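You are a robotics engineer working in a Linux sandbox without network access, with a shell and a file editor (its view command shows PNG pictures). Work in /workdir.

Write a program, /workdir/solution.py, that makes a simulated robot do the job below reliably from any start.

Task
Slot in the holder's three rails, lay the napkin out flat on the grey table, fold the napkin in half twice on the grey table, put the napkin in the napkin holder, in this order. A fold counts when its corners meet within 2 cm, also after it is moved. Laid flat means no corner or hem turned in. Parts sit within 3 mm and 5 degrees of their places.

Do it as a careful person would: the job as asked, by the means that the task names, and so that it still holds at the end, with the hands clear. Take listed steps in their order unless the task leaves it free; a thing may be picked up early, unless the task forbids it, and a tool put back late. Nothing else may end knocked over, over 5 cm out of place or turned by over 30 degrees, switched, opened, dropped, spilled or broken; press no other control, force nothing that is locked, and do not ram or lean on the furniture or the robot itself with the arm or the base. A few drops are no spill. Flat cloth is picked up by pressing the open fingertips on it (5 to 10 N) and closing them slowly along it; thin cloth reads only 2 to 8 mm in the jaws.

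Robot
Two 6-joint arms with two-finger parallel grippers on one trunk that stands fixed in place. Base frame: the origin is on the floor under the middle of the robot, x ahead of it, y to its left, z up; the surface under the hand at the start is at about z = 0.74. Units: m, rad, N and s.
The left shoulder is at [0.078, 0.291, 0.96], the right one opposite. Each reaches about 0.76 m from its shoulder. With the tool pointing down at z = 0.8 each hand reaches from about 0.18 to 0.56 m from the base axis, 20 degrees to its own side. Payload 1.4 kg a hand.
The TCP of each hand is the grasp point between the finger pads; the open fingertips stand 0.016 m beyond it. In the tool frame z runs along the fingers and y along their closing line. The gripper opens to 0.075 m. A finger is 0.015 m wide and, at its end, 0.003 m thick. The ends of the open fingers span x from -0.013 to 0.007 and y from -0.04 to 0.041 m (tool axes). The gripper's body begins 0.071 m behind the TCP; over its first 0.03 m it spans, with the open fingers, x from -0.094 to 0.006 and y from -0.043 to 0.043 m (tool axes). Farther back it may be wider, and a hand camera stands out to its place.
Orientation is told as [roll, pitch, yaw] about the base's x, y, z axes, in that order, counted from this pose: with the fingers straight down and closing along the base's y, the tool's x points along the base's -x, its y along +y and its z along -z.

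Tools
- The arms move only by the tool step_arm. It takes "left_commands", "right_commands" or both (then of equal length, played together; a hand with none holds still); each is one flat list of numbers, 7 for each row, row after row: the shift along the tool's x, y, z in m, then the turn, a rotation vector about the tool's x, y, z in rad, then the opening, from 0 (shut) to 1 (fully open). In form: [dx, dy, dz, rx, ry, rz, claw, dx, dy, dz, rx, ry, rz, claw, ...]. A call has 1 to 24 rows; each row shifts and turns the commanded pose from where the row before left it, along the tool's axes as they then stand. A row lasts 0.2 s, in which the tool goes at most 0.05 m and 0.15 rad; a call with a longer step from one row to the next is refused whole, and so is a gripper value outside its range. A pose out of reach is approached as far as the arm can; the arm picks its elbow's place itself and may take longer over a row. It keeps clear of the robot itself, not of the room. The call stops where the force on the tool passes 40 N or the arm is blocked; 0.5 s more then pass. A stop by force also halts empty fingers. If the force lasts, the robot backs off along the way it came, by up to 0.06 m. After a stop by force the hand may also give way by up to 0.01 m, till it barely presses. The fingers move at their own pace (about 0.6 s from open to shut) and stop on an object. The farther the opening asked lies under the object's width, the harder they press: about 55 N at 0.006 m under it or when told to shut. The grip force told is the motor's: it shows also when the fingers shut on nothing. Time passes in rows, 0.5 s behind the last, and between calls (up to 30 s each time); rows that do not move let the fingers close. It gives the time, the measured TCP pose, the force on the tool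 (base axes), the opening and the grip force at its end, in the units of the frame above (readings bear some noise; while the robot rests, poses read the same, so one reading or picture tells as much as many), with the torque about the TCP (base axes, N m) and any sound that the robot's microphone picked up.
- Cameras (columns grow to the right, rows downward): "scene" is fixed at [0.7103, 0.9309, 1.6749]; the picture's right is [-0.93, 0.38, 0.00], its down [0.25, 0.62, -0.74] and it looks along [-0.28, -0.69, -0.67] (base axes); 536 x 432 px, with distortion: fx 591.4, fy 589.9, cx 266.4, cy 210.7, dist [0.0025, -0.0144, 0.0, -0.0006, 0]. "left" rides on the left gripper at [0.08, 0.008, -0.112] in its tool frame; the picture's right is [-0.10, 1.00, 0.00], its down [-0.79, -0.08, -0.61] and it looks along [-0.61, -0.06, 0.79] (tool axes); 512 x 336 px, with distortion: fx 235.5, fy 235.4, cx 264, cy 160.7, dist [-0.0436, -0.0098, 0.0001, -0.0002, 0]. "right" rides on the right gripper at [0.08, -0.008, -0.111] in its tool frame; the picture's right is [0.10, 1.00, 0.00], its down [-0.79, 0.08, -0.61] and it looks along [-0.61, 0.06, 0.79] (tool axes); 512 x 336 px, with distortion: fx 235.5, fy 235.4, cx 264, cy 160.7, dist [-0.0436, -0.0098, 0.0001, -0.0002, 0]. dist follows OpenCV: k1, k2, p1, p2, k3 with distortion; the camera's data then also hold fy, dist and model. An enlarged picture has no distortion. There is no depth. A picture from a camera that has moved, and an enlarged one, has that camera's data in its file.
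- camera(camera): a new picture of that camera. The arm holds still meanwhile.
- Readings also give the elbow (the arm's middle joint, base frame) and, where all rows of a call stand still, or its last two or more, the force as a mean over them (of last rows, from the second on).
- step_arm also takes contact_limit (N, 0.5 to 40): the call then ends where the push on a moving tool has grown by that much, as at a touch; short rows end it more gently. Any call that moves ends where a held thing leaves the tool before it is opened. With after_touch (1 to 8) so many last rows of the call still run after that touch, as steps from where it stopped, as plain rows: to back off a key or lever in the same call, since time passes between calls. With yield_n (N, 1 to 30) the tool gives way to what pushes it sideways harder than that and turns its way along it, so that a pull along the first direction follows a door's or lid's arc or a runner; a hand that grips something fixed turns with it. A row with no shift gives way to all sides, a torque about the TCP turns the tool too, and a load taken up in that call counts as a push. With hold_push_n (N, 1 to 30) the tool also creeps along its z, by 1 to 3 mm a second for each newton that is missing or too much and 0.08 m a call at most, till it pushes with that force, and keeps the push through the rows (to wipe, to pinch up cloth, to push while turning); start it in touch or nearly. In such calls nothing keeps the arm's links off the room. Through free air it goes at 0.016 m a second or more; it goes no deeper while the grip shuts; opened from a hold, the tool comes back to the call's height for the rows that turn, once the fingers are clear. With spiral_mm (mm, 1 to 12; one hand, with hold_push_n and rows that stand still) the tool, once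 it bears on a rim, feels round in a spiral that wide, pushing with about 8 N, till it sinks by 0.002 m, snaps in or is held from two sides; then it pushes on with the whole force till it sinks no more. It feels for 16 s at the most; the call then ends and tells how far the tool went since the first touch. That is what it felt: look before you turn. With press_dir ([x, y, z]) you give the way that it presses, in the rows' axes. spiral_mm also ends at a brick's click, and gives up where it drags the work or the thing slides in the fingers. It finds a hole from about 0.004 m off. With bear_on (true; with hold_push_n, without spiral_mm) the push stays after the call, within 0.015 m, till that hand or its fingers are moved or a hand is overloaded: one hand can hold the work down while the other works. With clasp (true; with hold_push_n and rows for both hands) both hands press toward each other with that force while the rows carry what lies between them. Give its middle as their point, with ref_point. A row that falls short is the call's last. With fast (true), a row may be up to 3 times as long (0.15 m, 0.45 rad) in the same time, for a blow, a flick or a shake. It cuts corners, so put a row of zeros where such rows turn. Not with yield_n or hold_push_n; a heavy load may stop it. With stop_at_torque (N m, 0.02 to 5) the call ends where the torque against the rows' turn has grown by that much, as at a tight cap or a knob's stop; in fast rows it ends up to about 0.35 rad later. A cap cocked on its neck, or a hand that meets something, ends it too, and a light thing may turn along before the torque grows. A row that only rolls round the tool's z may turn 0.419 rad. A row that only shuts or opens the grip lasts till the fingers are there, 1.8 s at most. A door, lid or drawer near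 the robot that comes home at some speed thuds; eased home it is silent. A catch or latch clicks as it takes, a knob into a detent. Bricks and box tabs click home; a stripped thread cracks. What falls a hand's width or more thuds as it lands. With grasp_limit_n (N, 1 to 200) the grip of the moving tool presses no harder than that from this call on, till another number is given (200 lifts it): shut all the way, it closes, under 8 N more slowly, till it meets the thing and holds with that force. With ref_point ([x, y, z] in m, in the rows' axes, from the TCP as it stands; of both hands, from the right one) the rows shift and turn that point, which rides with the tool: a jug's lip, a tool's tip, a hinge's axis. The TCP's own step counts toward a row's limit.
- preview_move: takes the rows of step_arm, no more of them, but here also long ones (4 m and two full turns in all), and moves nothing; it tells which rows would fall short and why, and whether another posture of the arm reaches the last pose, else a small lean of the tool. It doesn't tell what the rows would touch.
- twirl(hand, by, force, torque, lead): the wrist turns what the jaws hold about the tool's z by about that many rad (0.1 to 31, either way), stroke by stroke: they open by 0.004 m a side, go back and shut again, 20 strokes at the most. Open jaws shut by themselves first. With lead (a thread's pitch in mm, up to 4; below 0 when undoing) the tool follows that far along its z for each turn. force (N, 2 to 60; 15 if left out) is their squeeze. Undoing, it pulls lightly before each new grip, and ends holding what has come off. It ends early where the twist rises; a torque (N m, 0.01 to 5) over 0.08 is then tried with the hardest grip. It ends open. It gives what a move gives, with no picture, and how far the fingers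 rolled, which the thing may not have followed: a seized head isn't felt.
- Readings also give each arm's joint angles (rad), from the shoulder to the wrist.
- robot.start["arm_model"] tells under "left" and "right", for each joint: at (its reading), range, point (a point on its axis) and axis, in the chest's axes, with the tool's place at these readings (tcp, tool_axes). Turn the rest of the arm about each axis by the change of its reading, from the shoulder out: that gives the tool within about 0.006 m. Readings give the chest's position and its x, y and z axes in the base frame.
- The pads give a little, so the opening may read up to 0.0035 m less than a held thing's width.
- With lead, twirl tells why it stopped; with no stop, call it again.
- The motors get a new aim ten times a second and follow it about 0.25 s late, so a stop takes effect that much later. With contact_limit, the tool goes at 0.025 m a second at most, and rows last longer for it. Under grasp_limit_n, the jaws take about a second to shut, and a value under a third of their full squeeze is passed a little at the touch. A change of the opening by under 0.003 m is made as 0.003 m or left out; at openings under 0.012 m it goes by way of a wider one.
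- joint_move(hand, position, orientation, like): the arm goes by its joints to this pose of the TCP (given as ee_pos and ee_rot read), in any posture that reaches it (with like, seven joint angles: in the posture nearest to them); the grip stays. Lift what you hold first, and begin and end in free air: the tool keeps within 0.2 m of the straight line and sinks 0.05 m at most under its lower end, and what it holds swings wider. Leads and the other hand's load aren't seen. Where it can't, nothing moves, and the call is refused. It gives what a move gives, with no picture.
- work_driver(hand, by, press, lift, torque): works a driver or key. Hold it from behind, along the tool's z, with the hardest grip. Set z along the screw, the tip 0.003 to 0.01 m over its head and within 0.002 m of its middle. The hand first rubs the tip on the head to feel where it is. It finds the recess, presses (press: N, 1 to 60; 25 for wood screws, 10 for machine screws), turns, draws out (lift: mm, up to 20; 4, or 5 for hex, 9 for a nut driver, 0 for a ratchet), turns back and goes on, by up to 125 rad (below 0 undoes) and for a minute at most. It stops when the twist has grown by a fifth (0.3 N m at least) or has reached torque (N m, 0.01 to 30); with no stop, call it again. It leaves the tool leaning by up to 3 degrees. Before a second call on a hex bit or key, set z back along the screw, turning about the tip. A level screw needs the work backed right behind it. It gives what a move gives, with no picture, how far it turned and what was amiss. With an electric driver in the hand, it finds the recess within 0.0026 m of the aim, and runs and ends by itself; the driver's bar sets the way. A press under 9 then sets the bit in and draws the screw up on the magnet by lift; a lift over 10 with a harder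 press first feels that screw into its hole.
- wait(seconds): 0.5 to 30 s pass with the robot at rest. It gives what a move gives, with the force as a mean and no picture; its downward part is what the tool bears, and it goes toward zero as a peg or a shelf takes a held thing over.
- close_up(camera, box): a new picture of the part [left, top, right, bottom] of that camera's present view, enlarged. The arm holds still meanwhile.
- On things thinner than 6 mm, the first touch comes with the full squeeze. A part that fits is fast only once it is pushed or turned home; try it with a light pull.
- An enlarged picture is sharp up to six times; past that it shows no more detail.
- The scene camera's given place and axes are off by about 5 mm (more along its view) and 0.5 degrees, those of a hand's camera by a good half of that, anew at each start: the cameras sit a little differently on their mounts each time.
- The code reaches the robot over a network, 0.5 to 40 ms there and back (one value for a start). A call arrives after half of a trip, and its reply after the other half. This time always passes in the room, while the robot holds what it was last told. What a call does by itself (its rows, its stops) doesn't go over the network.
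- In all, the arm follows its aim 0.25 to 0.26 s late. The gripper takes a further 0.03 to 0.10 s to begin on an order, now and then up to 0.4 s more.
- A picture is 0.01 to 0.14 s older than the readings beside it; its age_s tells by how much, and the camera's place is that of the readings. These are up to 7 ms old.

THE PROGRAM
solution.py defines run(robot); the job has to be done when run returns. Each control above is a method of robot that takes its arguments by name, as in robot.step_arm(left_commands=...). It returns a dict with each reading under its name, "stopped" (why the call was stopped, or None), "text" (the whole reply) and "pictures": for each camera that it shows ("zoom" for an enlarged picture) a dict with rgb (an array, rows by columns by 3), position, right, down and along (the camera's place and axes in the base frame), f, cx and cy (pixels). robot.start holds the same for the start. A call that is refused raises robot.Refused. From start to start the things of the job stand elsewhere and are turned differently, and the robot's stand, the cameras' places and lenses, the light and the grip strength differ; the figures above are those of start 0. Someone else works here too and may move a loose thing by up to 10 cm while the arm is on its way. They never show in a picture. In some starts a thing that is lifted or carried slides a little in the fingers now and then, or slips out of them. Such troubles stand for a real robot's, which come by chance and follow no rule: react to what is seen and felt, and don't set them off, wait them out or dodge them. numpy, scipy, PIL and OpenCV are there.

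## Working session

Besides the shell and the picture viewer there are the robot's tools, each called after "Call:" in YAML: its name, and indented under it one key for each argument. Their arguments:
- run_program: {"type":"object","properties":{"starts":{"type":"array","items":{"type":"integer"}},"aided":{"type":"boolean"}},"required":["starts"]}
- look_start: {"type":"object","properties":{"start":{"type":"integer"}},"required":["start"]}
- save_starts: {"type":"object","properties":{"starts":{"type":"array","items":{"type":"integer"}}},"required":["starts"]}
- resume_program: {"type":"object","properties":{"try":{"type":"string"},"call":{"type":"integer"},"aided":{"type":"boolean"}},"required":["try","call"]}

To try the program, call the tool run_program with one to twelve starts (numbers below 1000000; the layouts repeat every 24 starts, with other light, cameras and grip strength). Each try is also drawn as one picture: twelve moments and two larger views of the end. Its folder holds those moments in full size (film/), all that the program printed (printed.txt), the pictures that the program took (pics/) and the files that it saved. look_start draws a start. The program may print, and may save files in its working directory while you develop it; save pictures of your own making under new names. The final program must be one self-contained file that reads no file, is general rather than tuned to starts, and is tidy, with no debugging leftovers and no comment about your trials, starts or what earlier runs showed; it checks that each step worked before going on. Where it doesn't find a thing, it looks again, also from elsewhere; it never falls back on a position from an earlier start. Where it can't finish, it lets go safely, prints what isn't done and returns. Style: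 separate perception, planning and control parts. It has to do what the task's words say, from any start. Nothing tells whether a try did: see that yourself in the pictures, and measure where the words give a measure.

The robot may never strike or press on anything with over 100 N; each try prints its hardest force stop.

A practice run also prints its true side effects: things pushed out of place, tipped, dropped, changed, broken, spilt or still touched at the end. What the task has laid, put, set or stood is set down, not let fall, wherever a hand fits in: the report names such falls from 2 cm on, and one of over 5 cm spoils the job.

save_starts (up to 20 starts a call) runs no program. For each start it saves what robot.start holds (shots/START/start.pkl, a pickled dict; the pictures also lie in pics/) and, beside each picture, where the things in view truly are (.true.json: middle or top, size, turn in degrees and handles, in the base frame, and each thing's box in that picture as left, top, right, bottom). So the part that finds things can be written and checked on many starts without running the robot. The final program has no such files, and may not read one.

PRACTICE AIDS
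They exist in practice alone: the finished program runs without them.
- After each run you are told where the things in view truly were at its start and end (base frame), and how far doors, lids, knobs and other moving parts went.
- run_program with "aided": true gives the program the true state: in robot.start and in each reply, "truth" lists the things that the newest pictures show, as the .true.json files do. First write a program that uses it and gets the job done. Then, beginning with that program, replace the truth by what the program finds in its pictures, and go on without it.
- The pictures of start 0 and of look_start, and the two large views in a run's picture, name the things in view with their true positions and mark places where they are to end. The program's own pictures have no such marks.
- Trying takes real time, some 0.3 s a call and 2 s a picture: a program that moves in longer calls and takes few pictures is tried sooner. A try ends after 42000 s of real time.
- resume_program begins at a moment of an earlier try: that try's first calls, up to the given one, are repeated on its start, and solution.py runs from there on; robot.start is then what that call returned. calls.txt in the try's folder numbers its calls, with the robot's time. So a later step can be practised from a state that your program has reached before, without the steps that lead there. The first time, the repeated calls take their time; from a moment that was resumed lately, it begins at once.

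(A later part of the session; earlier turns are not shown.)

View /workdir/view/a.png

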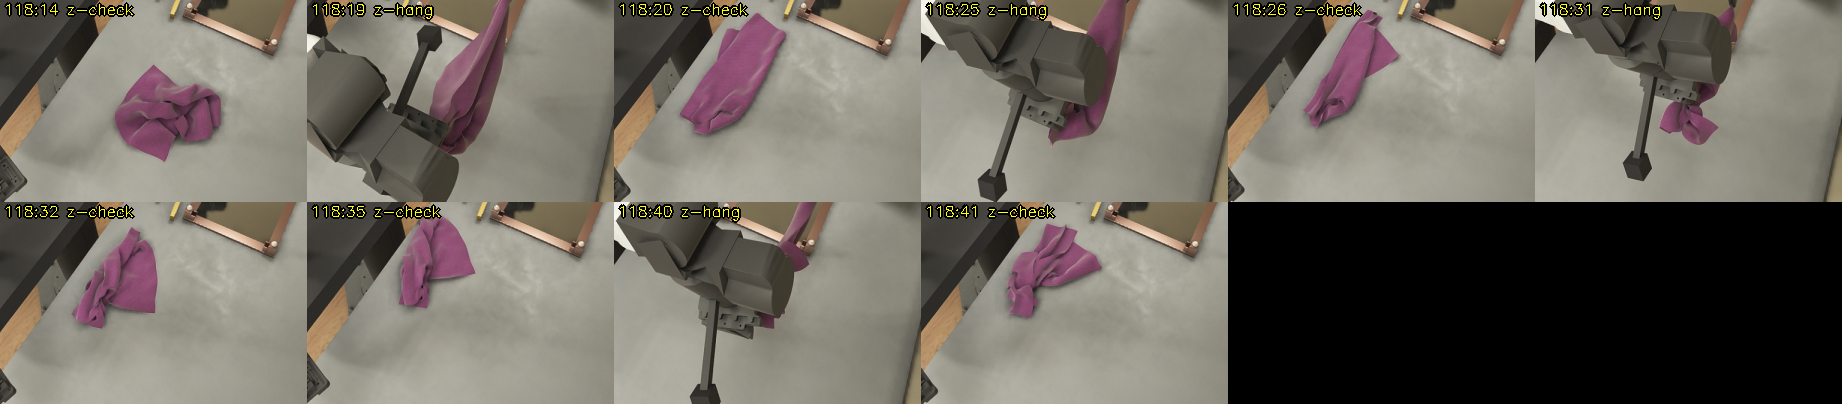

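```bash
cd /workdir && cat parts/p78* parts/p90*
```

```text
class Folder:
    """Folds the napkin in half twice, and puts it in the holder. Each step gives the sheet that it leaves, or None."""

    RIDGE_OPENING, INSET = 0.045, 0.018

    def __init__(self, bench):
        self.bench, self.rig, self.hands = bench, bench.rig, ClothHands(bench)
        self.crease, self.holds = None, {}

    def look_over(self, arm, sheet, yaw, z):
        """The sheet, which stands so high, as this arm's camera sees it from above. None if it is not there."""
        pose = view_pose(arm, sheet.frame.p - (sheet.half[1] - 0.08) * direction(yaw), yaw, 0.3, 0.25)
        if pose is None:
            return sheet
        self.bench.travel({arm: pose}, JAW_TRAVEL)
        DEV['tag'] = 'over'  #DEV
        points = sheet.outline_in(Sight(self.rig.look(arm.name), z))
        seen = sheet.fitted(points) if len(points) > 150 else None
        if seen: log('  over', arm.name, len(points), ((sheet.frame.inverse() @ seen.frame).p * 1000).round(1), round(seen.frame.yaw - sheet.frame.yaw, 3), (seen.half * 2000).round())  #DEV
        return seen if seen is not None and norm(seen.frame.p - sheet.frame.p) < 0.04 else None

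    def find_corner(self, arm, sheet, corner, hover, z=TABLE_Z + 0.001):
        """The frame of one of the sheet's corners, as the camera sees it from close by. None if it is not there."""
        self.bench.travel({arm: hover}, JAW_TRAVEL)
        DEV['tag'] = 'corner'  #DEV
        points = sheet.outline_in(Sight(self.rig.look(arm.name), z))
        points = points[np.linalg.norm(points - sheet.at(*corner), axis=1) < 0.1]
        seen = sheet.fitted(points, 1e-4) if len(points) > 70 else None
        if seen: log('  corner', arm.name, corner, len(points), ((seen.at(*corner) - sheet.at(*corner)) @ sheet.frame.R * 1000).round(1), round(seen.frame.yaw - sheet.frame.yaw, 3))  #DEV
        if seen is None or np.linalg.norm((points - seen.at(*corner))[:, :2], axis=1).min() > 0.015:
            return None
        return Pose(seen.at(*corner), seen.frame.R)

    def bring_to(self, sheet, place, slack, turn):
        """Slides the sheet to a place, if it lies farther from it than slack or is turned by more than turn."""
        for _ in range(4):
            if sheet is None or norm(sheet.frame.p - place.p) < slack and abs(wrap(sheet.frame.yaw - place.yaw)) < turn:
                return sheet
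            step = flat_pose(place.p, sheet.frame.yaw + np.clip(wrap(place.yaw - sheet.frame.yaw), -1.2, 1.2))
            spots = [sheet.frame.p] + sorted((sheet.at(u, v) for u in (-0.4, 0.4) for v in (-0.4, 0.4)), key=lambda spot: norm(spot - place.p))
            if not self.hands.slide(spots, step @ sheet.frame.inverse()):
                return None
            sheet = self.bench.check_sheet(step, sheet.half)
        return None

    def find_middle(self, arm, sheet, pose):
        """Where the middle line ends on this arm's side: it looks at both corners, with the hand standing as in pose.

        The sheet's x runs across the middle line. Gives None if it sees neither corner."""
        side = np.sign((sheet.frame.inverse() @ pose.p)[1])
        seen = self.look_over(arm, sheet, tool_yaw(pose), TABLE_Z + 0.002)
        if seen is None:
            return None
        for run in (0.13, 0.1, 0.07, 0.04, 0.0):
            raised = carry_pose(pose @ FINGERTIP + (0.1 - 0.3 * run) * UP, tool_yaw(pose), np.clip(pose.R[:, 2] @ direction(tool_yaw(pose)), -0.3, 0.3))
            hovers = {end: arm.chain.solve(raised.shifted(end * run * sheet.frame.R[:, 0]))[0] for end in (-1, 1)}
            if all(arm.chain.off_stand(q) > 0.035 for q in hovers.values()):
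                break
        corners = {end: self.find_corner(arm, seen, (end, side), arm.chain.forward(q)) for end, q in hovers.items()}
        found = [corner.p - end * HALF_SIDE * seen.frame.R[:, 0] for end, corner in corners.items() if corner is not None]
        return np.mean(found, axis=0) if found else None

    def lay(self, crease):
        """Lifts the pinched line and draws it down to its place. The right hand lets go of it, the left one keeps it."""
        rig, right = self.rig, self.rig.right
        paths = [crease.path(arm) for arm in self.bench.arms]
        for speed, *parts in zip((0.02, 0.015), *paths):
            rig.move(*[dict(zip(self.bench.arms, map(Way, poses))) for poses in zip(*parts)], speed=speed)
        rig.settle(self.bench.arms, 0.003)
        zoom(rig, 'z-laid', crease.end @ [0.08, 0, 0]); log('  widths', [a.width for a in self.bench.arms])  #DEV
        rig.move({right: Way(opening=0.018)}, *[{right: Way(crease.station(right, *where))} for where in
                                                ((-0.007, 0.012), (-0.025, 0.02, 0.2), (-0.02, 0.08, 0.1))], speed=0.012)

    def hover_over_hems(self, poses):
        """Hovers over these pinches. Gives for each arm how far the hems lie from it along the jaws, or None."""
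        self.bench.travel({arm: hovering(pose) for arm, pose in poses.items()}, self.RIDGE_OPENING)
        DEV['tag'] = 'hems'  #DEV
        return {arm: hems_beside(Sight(self.rig.look(arm.name)), flat_pose(pose @ FINGERTIP - 0.02 * arm.side * LEFT, heading(pose.R[:, 1])))
                for arm, pose in poses.items()}

    def pinch_ridge(self, poses):
        """Pinches up the middle line at these poses. Tells whether both hands hold it.

        A pinch that fails may drag the cloth along, so the next one follows the hems."""
        flat, aims = self.hover_over_hems(poses), poses
        for tilt in (0.0, 0.0, 0.015, -0.015):
            empty = self.hands.pinch({arm: tilted(pose, tilt) for arm, pose in aims.items()}, self.RIDGE_OPENING, within=0.0025)
            if not empty:
                return True
            aims = {}
            for arm, ends in self.hover_over_hems({arm: poses[arm] for arm in empty}).items():
                drawn = np.zeros(2) if ends is None or flat[arm] is None else ends - flat[arm]
                most = min(np.abs(drawn).max(), 0.025)
                log('  drawn', arm.name, (drawn * 1000).round()); napkin_truth('hems')  #DEV
                aims[arm] = poses[arm].shifted(np.clip(drawn.sum(), -most, most) * poses[arm].R[:, 1])
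        for arm in self.hands.holding():
            self.hands.unpinch([arm], self.RIDGE_OPENING)
        return False

    def halve(self, sheet):
        """Pinches up the middle line, lifts that, and lays both halves down behind it."""
        bench, rig = self.bench, self.rig
        place, poses = half_place(bench.holder), {}
        for arm in bench.arms:
            inset = -self.INSET * arm.side * sheet.frame.R[:, 1]
            outside = pinch_pose(arm, sheet.at(0, arm.side) + inset, heading(inset), 0.0, bench.holder)[0]
            bench.rest([rig.other(arm)])
            middle = None if outside is None else self.find_middle(arm, sheet, outside)
            if middle is None:
                return None
            poses[arm] = pinch_pose(arm, middle + inset, sheet.frame.yaw - np.pi / 2, 0.0, bench.holder, 0.25 - 0.05 * arm.side)[0]
        log('FOLD', {a.name: p and (p @ FINGERTIP).round(3).tolist() + [round(tool_yaw(p), 2), round(float(np.arccos(-p.R[2, 2])), 2)] for a, p in poses.items()})  #DEV
        if None in poses.values() or not self.pinch_ridge(poses):
            return None
        zoom(rig, 'z-pinched', sheet.frame.p)  #DEV
        self.crease = CreasePoses(*bench.arms, place)
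        self.lay(self.crease)
        return Sheet(place, HALVED) if self.hands.holding() else None

    def measure_hold(self, arm, frame, tip, height):
        """Notes where a fingertip holds the cloth. It stands at tip in the frame of its corner, which hangs at about this height."""
        corner = outer_corner(self.rig.look(arm.name), frame, arm.side, height, 0.06)
        x, y, _ = tip - (-0.012 * AHEAD if corner is None else corner)
        inset = np.clip(-y, 0.028, 0.045) if arm.side > 0 else 0.032
        self.holds[arm] = np.array([np.clip(np.hypot(x, height - 0.012), 0.015, 0.06), -arm.side * inset, 0.0])
        log('  depth', arm.name, corner, self.holds[arm])  #DEV

    def hand_over(self, sheet, crease):
        """The left hand lays its end of the crease on a finger of the right one, which runs up to that end and takes it.

        Gives the frame of the sheet's near open corner as each arm has it, or None."""
        rig, (left, right) = self.rig, self.bench.arms
        own = frame = Pose(sheet.at(-1, 1), sheet.frame.R)

        def under(x, back=0.0, z=0.008, opening=0.04):
            return own @ scoop_pose([x, HemPoses.HOLD[1] - back, z], np.pi / 2 + 0.05 + 3 * x, 0.0, opening)

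        rig.go(left, crease.station(left, 0.002, 0.035, -0.4), speed=0.012, settle=0.004)
        self.bench.travel({right: under(0.085, 0.06, 0.05)}, 0.04)
        DEV['tag'] = 'before'; rig.look('right'); hem_shot(rig, {left: own}, 'before')  #DEV
        rig.go(right, under(0.08, 0.04), speed=0.02, settle=0.003)
        rig.go(right, under(0.08), speed=0.012, free=False)
        rig.move({left: Way(crease.station(left, 0.0, 0.028, -0.3))}, {left: Way(opening=0.018)},
                 *[{left: Way(crease.station(left, *where, -0.4).shifted(-out * frame.R[:, 0]))} for out, *where in
                   ((0.0, -0.004, 0.028), (0.0, -0.018, 0.034), (0.03, -0.015, 0.08), (0.03, 0.06, 0.09))], speed=0.012, free=False)
        rig.go(right, under(HemPoses.HOLD[0]), speed=0.012, free=False, settle=0.004)
        DEV['tag'] = 'trace'  #DEV
        self.measure_hold(right, own @ Pose([0.0, -HALF_SIDE, 0.0]), HemPoses.HOLD + HALF_SIDE * LEFT, 0.018)
        rig.move({right: Way(under(HemPoses.HOLD[0], opening=0.0), 0.0)}, {right: Way()}, speed=0.009, free=False)
        corner = self.find_corner(left, sheet, (-1, 1), frame @ carry_pose([0.02, -0.03, 0.08], -0.9), TABLE_Z + 0.002)
        return {left: Pose(corner.p, frame.R), right: own} if corner is not None and self.hands.holding() else None

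    def take_hem(self, frames):
        """Lifts the end of the crease, and takes the hanging hem's corner with the left hand. Tells whether both hands hold."""
        rig, (left, right), grip = self.rig, self.bench.arms, HemPoses.GRIP
        own = frames[right]

        def tracing(frame, tip, part, opening=JAW_TRAVEL):
            return {left: Way(frame @ HemPoses.tracing(tip, part, opening), opening)}

        def lifting(*where):
            return {right: Way(own @ HemPoses.lifting(*where))}

        waiting = tracing(own, [-0.03, -0.02, 0.09], 0.0)
        for _ in range(2):
            rig.move(waiting, lifting(0.05, 0.005, 0.5), lifting(0.09, 0.03, 1.0), tracing(own, [-0.05, -0.05, 0.07], 0.0),
                     tracing(own, [-0.056, -0.09, 0.04], 0.0), speed=0.02, settle=0.004)
            hem_shot(rig, frames, 'ready')  #DEV
            hem = cloth_across(rig.look("left"), own @ [-0.028, -0.07, 0.04], own.R[:, 1])
            log('  hem across', hem)  #DEV
            if hem is None or not self.hands.holding():
                break
            y = np.clip(hem[0] - 0.088, -0.12, -0.095)
            rig.move(tracing(own, [-0.052, y, 0.038], 0.0), tracing(own, [-0.008, y, 0.032], 0.0), tracing(own, [0.028, -0.092, 0.022], 0.0),
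                     tracing(own, [0.03, -0.085, 0.016], 0.35) | lifting(0.07, 0.004, 1.0),
                     tracing(frames[left], grip, 1.0) | lifting(0.025, 0.004, 0.3), speed=0.012, free=False)
            hem_shot(rig, frames, 'at')  #DEV
            self.measure_hold(left, frames[left], grip, 0.026)
            rig.move(tracing(frames[left], grip + 0.003 * UP, 1.0, 0.0), {left: Way()}, speed=0.009, free=False)
            hem_shot(rig, frames, 'aside')  #DEV
            if len(self.hands.holding()) == 2:
                return True
            rig.move(*[tracing(frames[left], grip + away, 1.0, 0.02) for away in (0.0, [-0.05, 0.05, 0.02])], speed=0.015, free=False)
        rig.move(waiting, lifting(0.05, -0.01, 0.5), lifting(0.015, -0.015, 0.0), speed=0.018, free=False)
        return False

    def turn_hem(self, frames):
        """Lifts the sheet by the held hem, lays its free half down, and brings the held half back over that.

        Each hand aims at the corner that it sees under its own. Gives the quarter's place, or None if a hand lost the hem."""
        rig, arms = self.rig, self.bench.arms
        turn = HemTurn(frames[rig.right], self.holds)
        for speed, stations, reach in HemTurn.PATH:
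            rig.move(*[{arm: Way(turn.pose(arm, *station)) for arm in arms} for station in stations], speed=speed, free=False)
            hem_shot(rig, turn.corners, f'leg{reach}')  #DEV
            if len(self.hands.holding()) < 2:
                return None
            if reach:
                turn.aim({arm: outer_corner(rig.look(arm.name), turn.corners[arm], arm.side, 0.002, reach) for arm in arms})
        rig.settle(arms, 0.003)
        hem_shot(rig, turn.corners, 'land')  #DEV
        rig.move({arm: Way(turn.leaving(arm, 0.0, JAW_TRAVEL), JAW_TRAVEL) for arm in arms}, speed=0.009, free=False)
        rig.move({arm: Way(turn.leaving(arm, 0.06, 0.04), 0.04) for arm in arms}, speed=0.012, free=False)
        self.hands.withdraw(arms)
        hem_shot(rig, turn.corners, 'left')  #DEV
        return turn.place

    def quarter(self, sheet):
        """Brings the near end of the halved napkin onto the far one. The quarter's x points from its last crease to its hems."""
        frames = self.hand_over(sheet, self.crease)
        place = self.turn_hem(frames) if frames and self.take_hem(frames) else None
        return place and self.bench.check_sheet(place, QUARTERED)

    def scoop(self, crease):
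        """Takes a crease, whose x points into the cloth, by its faces with the left hand. Tells whether that holds it.

        One finger rests on the table like a dustpan, and the right hand slides the napkin up it."""
        rig, (left, right), inward, opening = self.rig, self.bench.arms, crease.R[:, 0], 0.04
        stroke, press = 0.045 * inward, -6.0 * UP

        def pan(x, z, opening=opening):
            return crease @ scoop_pose([x, 0.0, z], 0.0, np.pi, opening)

        end = pinch_pose(right, crease @ [0.04, 0.0, 0.0], crease.yaw + np.pi, 1.1, self.bench.holder, 0.4)[0]
        if end is None:
            return False
        begin = end.shifted(stroke)
        self.bench.travel({left: pan(-0.025, 0.07), right: hovering(begin)}, opening)
        rig.move({left: Way(pan(-0.011, 0.012)), right: Way(begin.shifted(0.015 * UP), 0.06)}, speed=0.025, settle=0.003)
        self.hands.rock(self.hands.touch_down({right: begin}))
        rig.go(left, pan(-0.011, -0.004), push=-4.0 * UP, speed=0.006, free=False)
        rig.go(right, right.goal.shifted(-stroke - 0.01 * inward), push=press, speed=0.008, free=False)
        DEV['tag'] = 'under'; rig.look("left"); napkin_truth('under')  #DEV
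        rig.move({left: Way(pan(-0.011, 0.006)), right: Way(right.pose, push=press)}, {left: Way(pan(-0.011, 0.008, 0.0), 0.0)}, {left: Way()},
                 speed=0.009, free=False)
        log('  scooped', left.width)  #DEV
        self.hands.withdraw([right] if self.hands.holding() else [left, right])
        return bool(self.hands.holding())

    def tow_in(self, arm):
        """Draws the held crease over the right rail, and lays it down before the left one. Gives the napkin's place."""
        inside = self.bench.holder @ flat_pose([0.0, 0.0, BASE_TOP], -np.pi / 2)

        def station(x, z, lean, opening=0.0):
            return {arm: Way(inside @ scoop_pose([x, -0.009, z], 0.0, np.pi, opening, lean), opening)}

        self.rig.move(station(0.2, 0.066, 0.85), speed=0.015); zoom(self.rig, 'z-tow', inside @ [.25, 0, 0])  #DEV
        self.rig.move(station(0.2, 0.066, 0.85), station(0.11, 0.066, 0.7), station(0.05, 0.06, 0.6), station(-0.04, 0.028, 0.6),
                      station(-0.052, 0.014, 0.55), speed=0.015, settle=0.003)
        zoom(self.rig, 'z-laid', inside.p)  #DEV
        self.rig.move(station(-0.068, 0.014, 0.3, 0.03), station(-0.085, 0.028, 0.1, 0.04), station(-0.085, 0.08, 0.1, 0.04), speed=0.012, free=False)
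        return inside

    def put_in_holder(self, sheet):
        """Turns the quarter's last crease to the holder, scoops it up and draws it in."""
        bench, arm = self.bench, self.rig.left
        for _ in range(4):
            bench.look_at_holder(arm)
            beside = flat_pose(bench.holder @ [-0.015, -0.35, 0.0], bench.holder.yaw - 1.5)
            sheet = self.bring_to(sheet, beside, 0.03, 0.15)
            if sheet is None:
                return None
            seen = self.look_over(arm, sheet, -0.7, TABLE_Z + 0.008)
            if seen is not None and self.scoop(flat_pose(seen.at(-1, 0), seen.frame.yaw)):
                inside = self.tow_in(arm)
                sheet = bench.check_sheet(inside, QUARTERED)
                return sheet if sheet is not None and np.abs(inside.inverse() @ sheet.frame.p)[:2].max() < 0.03 else None
            sheet = bench.check_sheet(sheet.frame, QUARTERED)
        return None


# =============================================================================
# The job: from start to end
# =============================================================================

def stow_napkin(bench):
    """Lays the napkin flat, folds it twice and puts it in the holder. Starts over where a step goes wrong."""
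    folder = Folder(bench)
    for _ in range(4):
        sheet = Spreader(bench).lay_flat()
        for step in (folder.halve, folder.quarter, folder.put_in_holder):
            sheet = sheet and step(sheet)
            if sheet: checkpoint(bench, f'{step.__name__}_{DEV["calls"]}')  #DEV
        if sheet is not None:
            return
        folder.hands.put_down()
    raise Halt("the napkin does not lie folded in the holder")


def stand_clear(bench):
    """Lowers what a hand still holds to the table, lets go of it, and takes both hands out of the way."""
    ClothHands(bench).put_down()
    bench.rest(bench.arms)


def run(robot):
    robot = Counted(robot); DEV['limit'] = 9000; DEV['truth'] = robot.start.get('truth')  #DEV
    bench = Bench(robot)
    try:
        bench.find_holder()
        RailFitter(bench).fit_all()
        stow_napkin(bench)
    except (Halt, robot.Refused) as trouble:
        print(f"Not done: {trouble}.")
    else:
        print("Done: the rails are slotted in and the folded napkin lies in the holder.")
    stand_clear(bench)
```

```bash
cd /workdir && cat parts/p45* parts/p30* parts/p32* parts/p34*; cat expc.py exp.py
```

```text
# =============================================================================
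# Planning: the folds
# =============================================================================

HALF_SIDE = NAPKIN_SIDE / 2
AHEAD, LEFT = direction(0.0), direction(np.pi / 2)


def half_place(holder):
    """Where the halved napkin is to lie for both hands to reach its near end: x runs along it, y from its crease to its hems."""
    corner = [0.39, min(holder.p[1] - np.interp(holder.p[0], (0.45, 0.49), (0.205, 0.17)), 0.02), TABLE_Z]
    return flat_pose(corner, -0.55) @ Pose([HALF_SIDE, -HALF_SIDE / 2, 0.0])


class CreasePoses:
    """The poses of hands that hold the first crease, on its way from the pinched line to its place.

    The frames' x point at the hems. BITE is how far the cloth reaches up between the fingers."""

    BITE = 0.02

    def __init__(self, left, right, place):
        self.end = place @ flat_pose([0.0, -HALF_SIDE / 2, 0.0], np.pi / 2)
        self.line = flat_pose(at_height((left.tip + right.tip) / 2, TABLE_Z + 0.012), heading(left.tip - right.tip) - np.pi / 2)
        self.holds = {arm: self.line.inverse() @ tip_pose(at_height(arm.tip, (arm.goal @ FINGERTIP)[2]), arm.pose.R) for arm in (left, right)}

    def station(self, arm, back, height, tilt=0.5):
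        """The hand so far before the end and so high, its fingers pointing at the hems by as near to tilt as they can."""
        poses = [self.end @ Pose([self.BITE + back, 0.0, height], rot([0.0, -each, 0.0])) @ self.holds[arm]
                 for each in sorted(np.arange(-4, 12) * 0.1, key=lambda other: abs(other - tilt))]
        return next((pose for pose in poses if can_hold(arm, pose)), poses[0])

    def path(self, arm):
        """Up till both halves hang free, and then back and down so that they trail."""
        free = HALF_SIDE - 0.028
        top = self.station(arm, free + 0.12, free + 0.042)
        return ([arching(self.line @ self.holds[arm], top, part, up) for part, up in ((0.0, 0.35), (0.15, 0.7), (0.4, 1.0), (0.7, 1.0), (1.0, 1.0))],
                [self.station(arm, *where) for where in ((free - 0.03, free - 0.015), (0.012, 0.025), (-0.003, 0.012))])


def scoop_pose(lower_tip, way, roll, opening, lean=1.04):
    """A hand that points this way with one finger over the other, as flat as the table lets it.

    At no roll the camera is on its left, and roll takes it down."""
    axes = tool_axes(way - np.pi / 2 + roll, lean * direction(way))
    return tip_pose(np.asarray(lower_tip) + (opening / 2 + 0.002) * np.sign(axes[2, 1]) * axes[:, 1], axes)


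class HemPoses:
    """The hands' poses for the second fold, in the frame of the halved napkin's near open corner.

    The right hand takes the end of the crease and lifts it. The left one straddles the hem where that hangs steeply,
    runs along it to the corner and takes both layers by their faces."""

    HOLD, GRIP = np.array([0.034, 0.028 - HALF_SIDE, 0.0]), np.array([0.016, -0.045, 0.009])

    @classmethod
    def lifting(cls, height, along, room):
        """The right hand with the crease, so high and so far along the hem; room, from 0 to 1, turns it out of the other's way."""
        return scoop_pose(cls.HOLD + [0.0, along, height], np.pi / 2 + 0.15 + 0.25 * room, -0.7 * room, 0.0, 1.04 + 0.16 * room)

    @staticmethod
    def tracing(tip, part=1.0, opening=JAW_TRAVEL):
        """The left hand, from part 0 with its jaws across the hanging hem to part 1 with one finger over the other."""
        return scoop_pose(tip, -0.15 - 0.35 * part, 0.89 * (1 - part), opening)


class HemTurn:
    """The way of the held hem in the second fold: up, away from the robot while the free half trails, and back over that half.

    corners has, for each hand, the frame of the lower corner that its own is to meet, and holds where its fingertip lies from its own.
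    PATH lists legs: a speed, stations of x, height, pitch and the part of the way gone to the corners' frames, and how far
    from their places the corners are then looked for."""

    PATH = ((0.02, ((0.03, 0.1, 0.4, 0.0), (0.0, 0.22, 0.7, 0.4), (-0.11, 0.32, 0.7)), 0.0),
            (0.015, ((0.02, 0.275, 0.7), (0.12, 0.21, 0.6), (0.17, 0.16, 0.5), (0.13, 0.12, 0.4)), 0.08),
            (0.012, ((0.08, 0.065, 0.1),), 0.045),
            (0.012, ((0.03, 0.012, 0.0),), 0.0))
    DEPTH = 0.036

    def __init__(self, frame, holds):
        self.holds = holds
        self.begins = {arm: frame @ Pose(((frame.inverse() @ arm.goal @ FINGERTIP)[1] - hold[1]) * LEFT) for arm, hold in holds.items()}
        self.corners = {arm: flat_pose(frame.p + [0.01, -0.01, 0.0], -0.3) @ Pose(0.079 * (arm.side - 1) * LEFT) for arm in holds}

    @property
    def place(self):
        one, other = self.corners.values()
        return one.toward(other, 0.5) @ flat_pose([HALF_SIDE / 2, 0.0, 0.0], np.pi)

    def aim(self, seen):
        """Moves the frames to where the corners were seen. One that was not seen goes with the other."""
        log('  lower', {a.name: None if s is None else (s[:2] * 1000).round() for a, s in seen.items()})  #DEV
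        found = [shift for shift in seen.values() if shift is not None]
        mean = np.mean(found or [np.zeros(3)], axis=0)
        for arm, shift in seen.items():
            self.corners[arm] @= Pose(mean if shift is None else mean + np.clip(shift - mean, -0.015 * AHEAD, 0.015 * AHEAD))

    def pose(self, arm, x, height, pitch, part=1.0, opening=0.0):
        """A hand that holds the hem from its side; pitch points the cloth down."""
        own, other = self.corners[arm], next(corner for each, corner in self.corners.items() if each is not arm)
        depth, y, _ = self.holds[arm]
        tip = [x + (own.inverse() @ other.p)[0] * abs(y) / HALF_SIDE, y, height] + (depth - self.DEPTH) * rot(2 * pitch * LEFT) @ AHEAD
        hand = scoop_pose(tip, -0.5 if arm.side > 0 else np.pi / 2 + 0.15, 0.0, opening)
        return self.begins[arm].toward(own, part) @ hand.turned(pitch * LEFT, tip)

    def leaving(self, arm, aside, opening):
        return self.pose(arm, 0.03 - aside / 8, 0.011, 0.0, 1.0, opening).shifted(aside * arm.side * self.corners[arm].R[:, 1])


# =============================================================================
# Perception: the napkin
# =============================================================================

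TABLE_CHART = Chart((0.1, -0.75), (0.9, 0.5), 0.002)


class Corner:
    """A tip of the napkin's outline. flaw is small where it looks like one of its own corners, lying flat."""

    def __init__(self, point, inward, hems, flaw):
        self.point, self.inward, self.hems, self.flaw = point, inward, hems, flaw


class Sight:
    """What one picture shows of purple cloth, drawn on the table's plan."""

    def __init__(self, view, z=TABLE_Z + 0.001):
        self.view, self.z = view, z
        points = TABLE_CHART.points(z)
        pixels = view.project(points)
        ahead = (points - view.pose.p) @ view.pose.R[:, 2] > 0.6 * np.linalg.norm(points - view.pose.p, axis=-1)
        self.known = ahead & view.shows(pixels, 2) & (view.sample(view.fingers, pixels) == 0)
        self.distance = np.where(self.known, np.linalg.norm(points - view.pose.p, axis=-1), np.inf)
        self.purple = view.sample(view.purple, pixels) * self.known
        self.light = view.sample(view.light, pixels)
        strong = self.purple[self.purple > 0.18]
        self.level = 0.5 * np.median(strong) if strong.size else 0.18
        cloth = cv2.morphologyEx((self.purple > self.level).astype(np.uint8), cv2.MORPH_OPEN, np.ones((2, 2), np.uint8))
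        self.cloth = ndimage.binary_fill_holes(cloth)

    @property
    def rim(self):
        return self.cloth & ndimage.binary_dilation(self.known & ~self.cloth)

    def outline(self, region):
        """Points 1.5 mm apart round the cloth that lies in the region, and which of them are truly seen."""
        labels = ndimage.label(self.cloth)[0]
        counts = np.bincount(labels[region & self.cloth], minlength=1)
        if counts.max() < 100:
            return np.zeros((0, 3)), np.zeros(0, bool)
        piece = labels == counts.argmax()
        near = ndimage.binary_dilation(piece, iterations=2)
        shade = np.where(ndimage.binary_erosion(piece), 2 * self.level, self.purple * near).astype(np.float32)
        fine = cv2.resize(shade, None, fx=3, fy=3, interpolation=cv2.INTER_LINEAR) > self.level
        ring = max(cv2.findContours(fine.astype(np.uint8), cv2.RETR_EXTERNAL, cv2.CHAIN_APPROX_NONE)[0], key=len)
        ring = ndimage.gaussian_filter1d((ring[:, 0, ::-1] - 1) / 3, 2, axis=0, mode="wrap")
        if cv2.contourArea(ring.astype(np.float32), True) < 0:
            ring = ring[::-1]
        run = np.r_[0, np.cumsum(np.linalg.norm(np.diff(ring, axis=0), axis=1))] * TABLE_CHART.cell
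        ring = np.stack([np.interp(np.arange(0, run[-1], 0.0015), run, ring[:, i]) for i in (0, 1)], axis=1)
        seen = ndimage.binary_erosion(self.known, iterations=2)[tuple(np.round(ring).astype(int).T)]
        return TABLE_CHART.point(ring, self.z), seen

    def corners(self, region):
        points, seen = self.outline(region)
        if len(points) < 60:
            return []
        back, on = np.roll(points, 13, axis=0) - points, np.roll(points, -13, axis=0) - points
        angles = np.arctan2(np.cross(on, back)[:, 2], (on * back).sum(axis=1)) % (2 * np.pi)
        tips = (angles == ndimage.minimum_filter1d(angles, 17, mode="wrap")) & (angles < np.radians(152))
        return [self.corner_at(points, i) for i in np.flatnonzero(tips)
                if seen.take(np.arange(i - 12, i + 13), mode="wrap").all()]

    def corner_at(self, points, index):
        """Fits the two hems that meet at this point of the outline."""
        hems, wobble = [], 0.0
        for sign in (1, -1):
            hem = points.take(index + sign * np.arange(3, 19), axis=0, mode="wrap")
            _, spread, axes = np.linalg.svd(hem - hem.mean(axis=0))
            hems.append((hem.mean(axis=0), axes[0] * np.sign(axes[0] @ (hem[-1] - hem[0]))))
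            wobble += spread[1] / 4
        (first, one), (second, two) = hems
        angle, inward = np.arccos(np.clip(one @ two, -1, 1)), unit(one + two)
        meet = first + one * np.linalg.lstsq(np.c_[one, -two], second - first, rcond=None)[0][0]
        blunt = norm(meet - points[index])
        point = meet if blunt < 0.005 else points[index]
        wedge = np.array([point + a * one + b * two for a in np.linspace(0.005, 0.03, 7) for b in np.linspace(0.005, 0.03, 7)])
        shading = ndimage.map_coordinates(self.light, TABLE_CHART.index(wedge).T, order=1).std()
        flaws = np.array([(angle - np.pi / 2) / 0.2, wobble / 0.001, blunt / 0.003, shading / 0.06])
        corner = Corner(point, inward, (one, two), norm(flaws))
        corner.flaws = flaws  #DEV
        return corner


class Napkin:
    """The napkin as several pictures show it together. found is False if none does."""

    def __init__(self, sights, keep_out=None):
        self.sights = sights
        nearest = np.argmin([sight.distance for sight in sights], axis=0)
        known = np.any([sight.known for sight in sights], axis=0)
        cloth = np.take_along_axis(np.array([sight.cloth for sight in sights]), nearest[None], axis=0)[0]
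        labels = ndimage.label(cloth if keep_out is None else cloth & ~keep_out)[0]
        counts = np.bincount(labels[labels > 0], minlength=1)
        self.found = counts.max() * TABLE_CHART.cell ** 2 > 0.004
        if not self.found:
            return
        self.mask = ndimage.binary_fill_holes(labels == counts.argmax())
        self.points = TABLE_CHART.point(np.argwhere(self.mask), TABLE_Z)
        self.centre, self.area = self.points.mean(axis=0), len(self.points) * TABLE_CHART.cell ** 2
        self.unseen = TABLE_CHART.point(np.argwhere(ndimage.binary_dilation(self.mask, iterations=6) & ~known & ~self.mask),
                                        TABLE_Z)
        self.corners = []
        for corner in sorted((c for sight in sights for c in sight.corners(self.mask)), key=lambda c: c.flaw):
            if all(norm(corner.point - other.point) > 0.025 for other in self.corners):
                self.corners.append(corner)

    def spots(self, toward):
        """Places where both open fingers stand well on the cloth, those ahead of its middle in this direction first."""
        depth = ndimage.distance_transform_edt(self.mask)[self.mask] * TABLE_CHART.cell
        inside = self.points[depth >= min(0.04, depth.max())]
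        front = ((inside - self.centre) @ toward).max()
        return [inside[np.linalg.norm(inside - self.centre - part * front * toward, axis=1).argmin()] for part in (1.0, 0.7, 0.4, 0.0)]


class Sheet:
    """The napkin lying as a rectangle: frame is its middle, half its half sizes."""

    RIM = np.array([point for s in np.linspace(-1, 1, 12, endpoint=False) for point in ((s, -1), (1, s), (-s, 1), (-1, -s))])

    def __init__(self, frame, half):
        self.frame, self.half = frame, np.array(half, float)

    @classmethod
    def around(cls, napkin, half, yaw):
        """The rectangle of these half sizes, the longer one first, that covers the napkin best, turned as near to yaw as can be."""
        box = cv2.boxPoints(cv2.minAreaRect(napkin.points[:, :2].astype(np.float32)))
        longer = max(box[1] - box[0], box[2] - box[1], key=norm)
        period = np.pi / 2 if half[0] == half[1] else np.pi
        return cls(flat_pose(at_height(box.mean(axis=0), TABLE_Z), yaw + wrap(heading(longer) - yaw, period)), half)

    def at(self, u, v):
        """The point at these parts of the half sizes."""
        return self.frame @ [u * self.half[0], v * self.half[1], 0.0]

    @property
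    def rim(self):
        return np.array([self.at(u, v) for u, v in self.RIM])

    def outline_in(self, sight):
        local = self.frame.inverse() @ TABLE_CHART.points(TABLE_Z)
        points, seen = sight.outline((np.abs(local[..., :2]) < self.half + 0.02).all(axis=-1))
        return points[seen]

    def fitted(self, points, give=0.004):
        """The rectangle that fits outline points best. Its half sizes may give by about so much."""
        sheet = self
        for scale in (0.02, 0.01, 0.005, 0.003, 0.003):
            local = (sheet.frame.inverse() @ points)[:, :2]
            axis = (np.abs(local) - sheet.half).argmax(axis=1)
            normal = np.eye(2)[axis] * np.sign(local)
            errors = (local * normal).sum(axis=1) - sheet.half[axis]
            slopes = np.c_[normal, local[:, 0] * normal[:, 1] - local[:, 1] * normal[:, 0], np.abs(normal)]
            weights = 1 / (1 + (errors / scale) ** 2) / 0.01 ** 2
            firm = 1 / np.square([0.03, 0.03, 0.3, give, give])
            step = np.linalg.solve(slopes.T @ (weights[:, None] * slopes) + np.diag(firm),
                                   slopes.T @ (weights * errors) + firm * np.r_[0, 0, 0, self.half - sheet.half])
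            sheet = Sheet(sheet.frame @ flat_pose([step[0], step[1], 0.0], step[2]), sheet.half + step[3:])
        return sheet

    def faults(self, sight, points):
        """How far the cloth's outline strays from each point of the rim; nan where the picture doesn't show."""
        rim = self.rim
        shown = ndimage.map_coordinates(ndimage.binary_erosion(sight.known, iterations=6), TABLE_CHART.index(rim).T, order=0)
        if len(points) == 0:
            return np.full(len(rim), np.nan)
        gaps = np.linalg.norm(rim[:, None, :2] - points[None, :, :2], axis=-1).min(axis=1)
        return np.where(shown, gaps, np.nan)


def measure_sheet(sight, half, yaw, keep_out):
    """The cloth in a picture as a rectangle of about these half sizes, and its rim's faults. None if there is none."""
    napkin = Napkin([sight], keep_out)
    guess = Sheet.around(napkin, half, yaw) if napkin.found else None
    points = [] if guess is None else guess.outline_in(sight)
    if len(points) < 150:
        return None
    sheet = guess.fitted(points)
    return sheet, sheet.faults(sight, points)


def cloth_across(view, point, across):
    """From where to where the cloth crosses the line through this point. None if it does not."""
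    steps = np.arange(-70, 71) * 0.001
    cloth = steps[ndimage.binary_opening(view.sample(view.purple, view.project(point + steps[:, None] * across)) > 0.12, np.ones(2))]
    return cloth[[0, -1]] if len(cloth) else None


def hems_beside(sight, frame):
    """How far the cloth reaches to either side along this frame's x. None if one of its ends does not show."""
    x, y, _ = np.moveaxis(frame.inverse() @ TABLE_CHART.points(sight.z), -1, 0)
    rim = x[sight.rim & (np.abs(y) < 0.012) & (np.abs(x) > 0.08) & (np.abs(x) < 0.21)]
    ends = [rim[rim < 0], rim[rim > 0]]
    return np.array([np.median(end) for end in ends]) if min(map(len, ends)) > 3 else None


def outer_corner(view, frame, side, height, reach):
    """Where in this frame the cloth's corner lies that points to -x and to this side along y. None if none shows within reach."""
    rows, columns = np.nonzero(ndimage.binary_opening(view.purple > 0.14, np.ones((3, 3))))
    pixels = np.c_[columns, rows]
    points = view.on_level(pixels, TABLE_Z + height)
    local = frame.inverse() @ points
    near = np.flatnonzero((np.abs(local[:, :2]) < reach + 0.04).all(axis=1) & ((points - view.pose.p) @ view.pose.R[:, 2] > 0))
    tip = near[np.argsort(local[near, 0] - 0.8 * side * local[near, 1])[:5]]
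    if len(near) < 300 or not view.shows(pixels[tip], 3).all() or np.abs(local[tip, :2]).max() > reach:
        return None
    return at_height(local[tip].mean(axis=0), 0.0)
def scoop_axes(psi,th,side): return tool_axes(psi+side*np.pi/2,th*direction(psi))
def low_pose(low,axes,opening):
    up=axes[:,1]*np.sign(axes[2,1]); return tip_pose(low+(opening/2+0.003)*up,axes)
def guarded(f):
    def run(robot):
        try: f(robot)
        except KeyboardInterrupt: log('watchdog')
        except Exception:
            import traceback; log('ERROR',traceback.format_exc())
    return run
import glob
@guarded
def run(robot):
    b,extra=restore(Bench,robot,glob.glob(f'/workdir/runs/061_start{start_number()}/ck_flat_*.pkl')[0]); DEV['limit']=600; DEV['judge']=lambda *a:True
    f=Folder(b); s=b.check_sheet(flat_pose(Spreader(b).place(.44,0),0),SPREAD)
    s=f.halve(s); checkpoint(b,'half')
    if s: s=f.quarter(s); checkpoint(b,'quarter')
    if s: log('PUT',f.put_in_holder(s))
```

```bash
cd /workdir && grep -h -B1 -A3 -E "TEXT.*body" runs/102_start103/log.txt runs/102_start123/log.txt | cut -c1-330 | head -40; cat parts/p40*
```

```text
  pic 30 left comb
    TEXT left hand out of reach, approached as far as the arm can: row 2 (row 2: the arm would meet the robot's body; short by 0.007 m and 0.017 rad)
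    t=136.6 real=193 l n=10 tip=[201.7 -31.3 738.9] miss=[93.5  1.8 -2.1] rot=[  0.1 -10.9   0.2] lag=[-129.  110. -166.   -2.  195. -125.] F=[-4.6, 2.5, 6.9] w=0.0638 gf=0.1 
    t=136.6 real=193 r n=10 tip=[ 206.7 -232.6  744.3] miss=[89.3  3.2 -0.3] rot=[  0.8 -10.6   0.5] lag=[ -66.   98. -192.  -96.   64.  -79.] F=[-5.0, 1.1, 7.2] w=0.065 gf=0.1 
  RESYNC left [ 0.  2.  0. -4.  9. -1.] 137.3 
--
  pic 52 left comb
    TEXT left hand out of reach, approached as far as the arm can: row 2 (row 2: the arm would meet the robot's body; short by 0.009 m and 0.017 rad)
    t=237.7 real=352 l n=10 tip=[204.1 -19.3 739.1] miss=[98.6  2.5 -2.3] rot=[  0.3 -10.4  -0.5] lag=[-140.  128. -198.   16.  188. -150.] F=[-4.0, 2.4, 8.0] w=0.0648 gf=0.0 
    t=237.7 real=352 r n=10 tip=[ 207.8 -215.5  742.6] miss=[93.3  0.8 -1.4] rot=[  0.4 -10.7   0.4] lag=[ -84.  108. -204.  -90.   83.  -94.] F=[-4.7, 2.6, 5.8] w=0.0665 gf=0.1 
  RESYNC left [-2.  2.  2. -3.  7. -2.] 238.5 
--
  pic 28 left comb
    TEXT right hand out of reach, approached as far as the arm can: row 1 (row 1: the arm would meet the robot's body; short by 0.017 m and 0.052 rad)
    t=123.6 real=180 l n=8 tip=[217.  -39.  740.5] miss=[64.8  0.5 -3.2] rot=[ 0.3 -9.   0.2] lag=[-81.  85. -98. -54. 169. -81.] F=[-4.6, 4.8, 4.4] w=0.0649 gf=0.1 
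    t=123.6 real=180 r n=8 tip=[ 226.5 -234.3  740.1] miss=[56.4 -3.5 -3.5] rot=[-0.4 -7.5  0.5] lag=[ -50.   76. -105. -106.   63.  -63.] F=[-2.0, -0.3, 9.8] w=0.0656 gf=0.1 
  RESYNC left [ 0.  2.  2. -4.  5.  2.] 124.4 
--
  pic 47 left comb
    TEXT left hand out of reach, approached as far as the arm can: row 1 (row 1: the arm would meet the robot's body; short by 0.006 m and 0.017 rad)
    TEXT right hand out of reach, approached as far as the arm can: row 1 (row 1: the arm would meet the robot's body; short by 0.011 m and 0.035 rad)
    t=199.2 real=296 l n=10 tip=[219.5 -34.  740.7] miss=[88.3  4.  -4.3] rot=[ 0.5 -8.9 -0.4] lag=[-127.  135. -188.   17.  168. -136.] F=[-3.9, 3.5, 7.7] w=0.0646 gf=0.0 
    t=199.2 real=296 r n=10 tip=[ 230.3 -226.2  741.2] miss=[79.3 -3.  -4.3] rot=[-0.  -7.3  0.3] lag=[ -75.  139. -205.  -65.   60.  -86.] F=[-1.9, -1.4, 10.7] w=0.0636 gf=0.0 
  RESYNC left [-2.  1.  0. -3.  4.  0.] 200.0 
--
  pic 66 left comb
    TEXT right hand out of reach, approached as far as the arm can: row 1 (row 1: the arm would meet the robot's body; short by 0.01 m and 0.017 rad)
    t=266.4 real=423 l n=9 tip=[216.1 -28.2 740.9] miss=[81.8  1.8 -3.1] rot=[ 0.3 -9.4  0.4] lag=[-112.  111. -152.  -33.  173. -108.] F=[-4.5, 3.0, 6.1] w=0.0649 gf=0.4 
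    t=266.4 real=423 r n=9 tip=[ 225.9 -224.3  742. ] miss=[73.2 -0.9 -3.2] rot=[ 0.4 -8.   0.1] lag=[ -69.  109. -166.  -87.   59.  -77.] F=[-1.9, 0.1, 9.6] w=0.0649 gf=0.0 
  RESYNC left [ 0.  1.  3. -7.  6.  2.] 267.2 


# =============================================================================
# Planning: what the arms can reach
# =============================================================================

def balls_apart(one, two):
    """The gap between two sets of balls, each with rows of x, y, z and radius."""
    return float((np.linalg.norm(one[:, None, :3] - two[None, :, :3], axis=-1) - one[:, None, 3] - two[None, :, 3]).min())


def off_box(balls, frame, half):
    """How far balls keep from a box, given by the pose of its middle and its half sizes."""
    return float((np.linalg.norm(np.maximum(np.abs(frame.inverse() @ balls[:, :3]) - half, 0), axis=1) - balls[:, 3]).min())


class Chain:
    """One arm's kinematics, from the robot's arm model. Works on the six joints that move."""

    MOVING = [0, 1, 3, 4, 5, 6]
    MARGIN = np.array([0.05, 0.06, 0.05, 0.05, 0.05, 0.08])
    LEAST_BEND = 0.25
    HAND = np.array([[-0.044, 0, -0.125, 0.036], [0.085, 0, -0.122, 0.018], [0.03, 0, -0.122, 0.018],
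                     [-0.003, 0, -0.005, 0.022], [-0.012, 0, -0.045, 0.032]]
                    + [[x, y, -0.085, 0.024] for x in (-0.074, -0.016) for y in (-0.026, 0.026)])

    def __init__(self, model, chest):
        self.zero = np.array(model["at"])[self.MOVING]
        self.points = chest @ np.array(model["point"])[self.MOVING]
        self.axes = np.array([unit(a) for a in np.array(model["axis"])[self.MOVING]]) @ chest.R.T
        self.tool = chest @ Pose(model["tcp"], Rotation.from_matrix(np.array(model["tool_axes"]).T).as_matrix())
        self.low, self.high = (np.array(model["range"])[self.MOVING].T + [self.MARGIN, -self.MARGIN])
        upper, fore = unit(self.points[2] - self.points[1]), unit(self.points[3] - self.points[2])
        self.low[2] = self.zero[2] - np.arccos(upper @ fore) + self.LEAST_BEND
        self.base = self.points[0]

    def frames(self, q):
        """The tool's pose, and each joint's axis and a point on it."""
        R, p, axes, points = np.eye(3), np.zeros(3), [], []
        for axis, point, angle in zip(self.axes, self.points, q - self.zero):
            axes.append(R @ axis)
            points.append(R @ point + p)
            R = R @ rot(axis * angle)
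            p = points[-1] - R @ point
        return Pose(p, R) @ self.tool, np.array(axes), np.array(points)

    def forward(self, q):
        return self.frames(q)[0]

    def jacobian(self, q, point=(0.0, 0.0, 0.0)):
        """The tool's pose, and how the joints shift this point of it and turn it."""
        tool, axes, points = self.frames(q)
        return tool, np.vstack([np.cross(axes, tool @ point - points).T, axes.T])

    def body(self, q):
        """Balls that cover the arm, from the shoulder to the fingers and the camera: rows of x, y, z and radius."""
        tool, axes, joints = self.frames(q)
        links = np.vstack([np.linspace(joints[1], joints[2], 6), np.linspace(joints[2], joints[3], 7)[1:],
                           joints[4] + 0.015 * axes[4], joints[5]])
        return np.vstack([np.c_[links, np.full(len(links), 0.038)], np.c_[tool @ self.HAND[:, :3], self.HAND[:, 3]]])

    def off_stand(self, q):
        """How far the hand keeps from the robot's stand, its shelf and its mast, and from its own upper arm."""
        balls = self.body(q)
        return min(off_box(balls[9:], Pose([0.0, 0.0, STAND_Z]), (STAND_FRONT, 1.0, STAND_HALF)),
                   off_box(balls[9:], Pose(), (0.035, 0.035, 2.0)), balls_apart(balls[:5], balls[14:]) - 0.008)

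    def offset_by(self, offsets):
        """This chain for joints that truly stand so much beyond their readings."""
        other = copy.copy(self)
        other.zero = self.zero - offsets
        return other

    def solve(self, pose, q=None):
        """The joint angles for a pose, and whether they reach it. If not, the fingertips' place comes before the axes."""
        watch()  #DEV
        tip = pose @ FINGERTIP
        if q is None:
            side, out = self.axes[0, 2], heading(pose @ [-0.044, 0, -0.166] - self.base)
            roll = wrap(heading(pose.R[:, 1]) - np.pi / 2 - out)
            q = np.array([side * out, 0.5, 1.6, 0.8, np.pi / 2, -side * roll])
        q = np.clip(q, self.low, self.high)
        aim = pose.R
        for count in range(34):
            tool, slopes = self.jacobian(q, FINGERTIP)
            aim = tool.R if count == 28 else aim
            error = np.r_[tip - tool @ FINGERTIP, rotvec(aim @ tool.R.T)]
            if norm(error) < 1e-4:
                break
            weights = np.r_[[1.0] * 3, [0.1 if count < 4 else 0.03] * 3]
            slopes, pull, free = slopes * weights[:, None], error * weights, np.ones(6, bool)
            for _ in range(3):
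                step = np.linalg.solve((slopes * free).T @ (slopes * free) + 5e-5 * np.eye(6), (slopes * free).T @ pull)
                stuck = (q <= self.low) & (step < 0) | (q >= self.high) & (step > 0)
                if not stuck.any():
                    break
                free &= ~stuck
            room = np.where(step > 0, self.high - q, q - self.low) + 1e-4
            step *= min(1.0, (np.minimum(room + (room < 2e-4), 0.4) / np.maximum(np.abs(step), 1e-9)).min())
            q = np.clip(q + step * (0.5 if 10 < count < 28 else 1.0), self.low, self.high)
        return q, norm(error[:3]) < 1e-3 and norm(rotvec(pose.R @ tool.R.T)) < 4e-3

    def nearest(self, pose):
        """The reachable pose that is nearest to this one."""
        return self.forward(self.solve(pose)[0])

    def reaches(self, pose):
        return self.solve(pose)[1]
```

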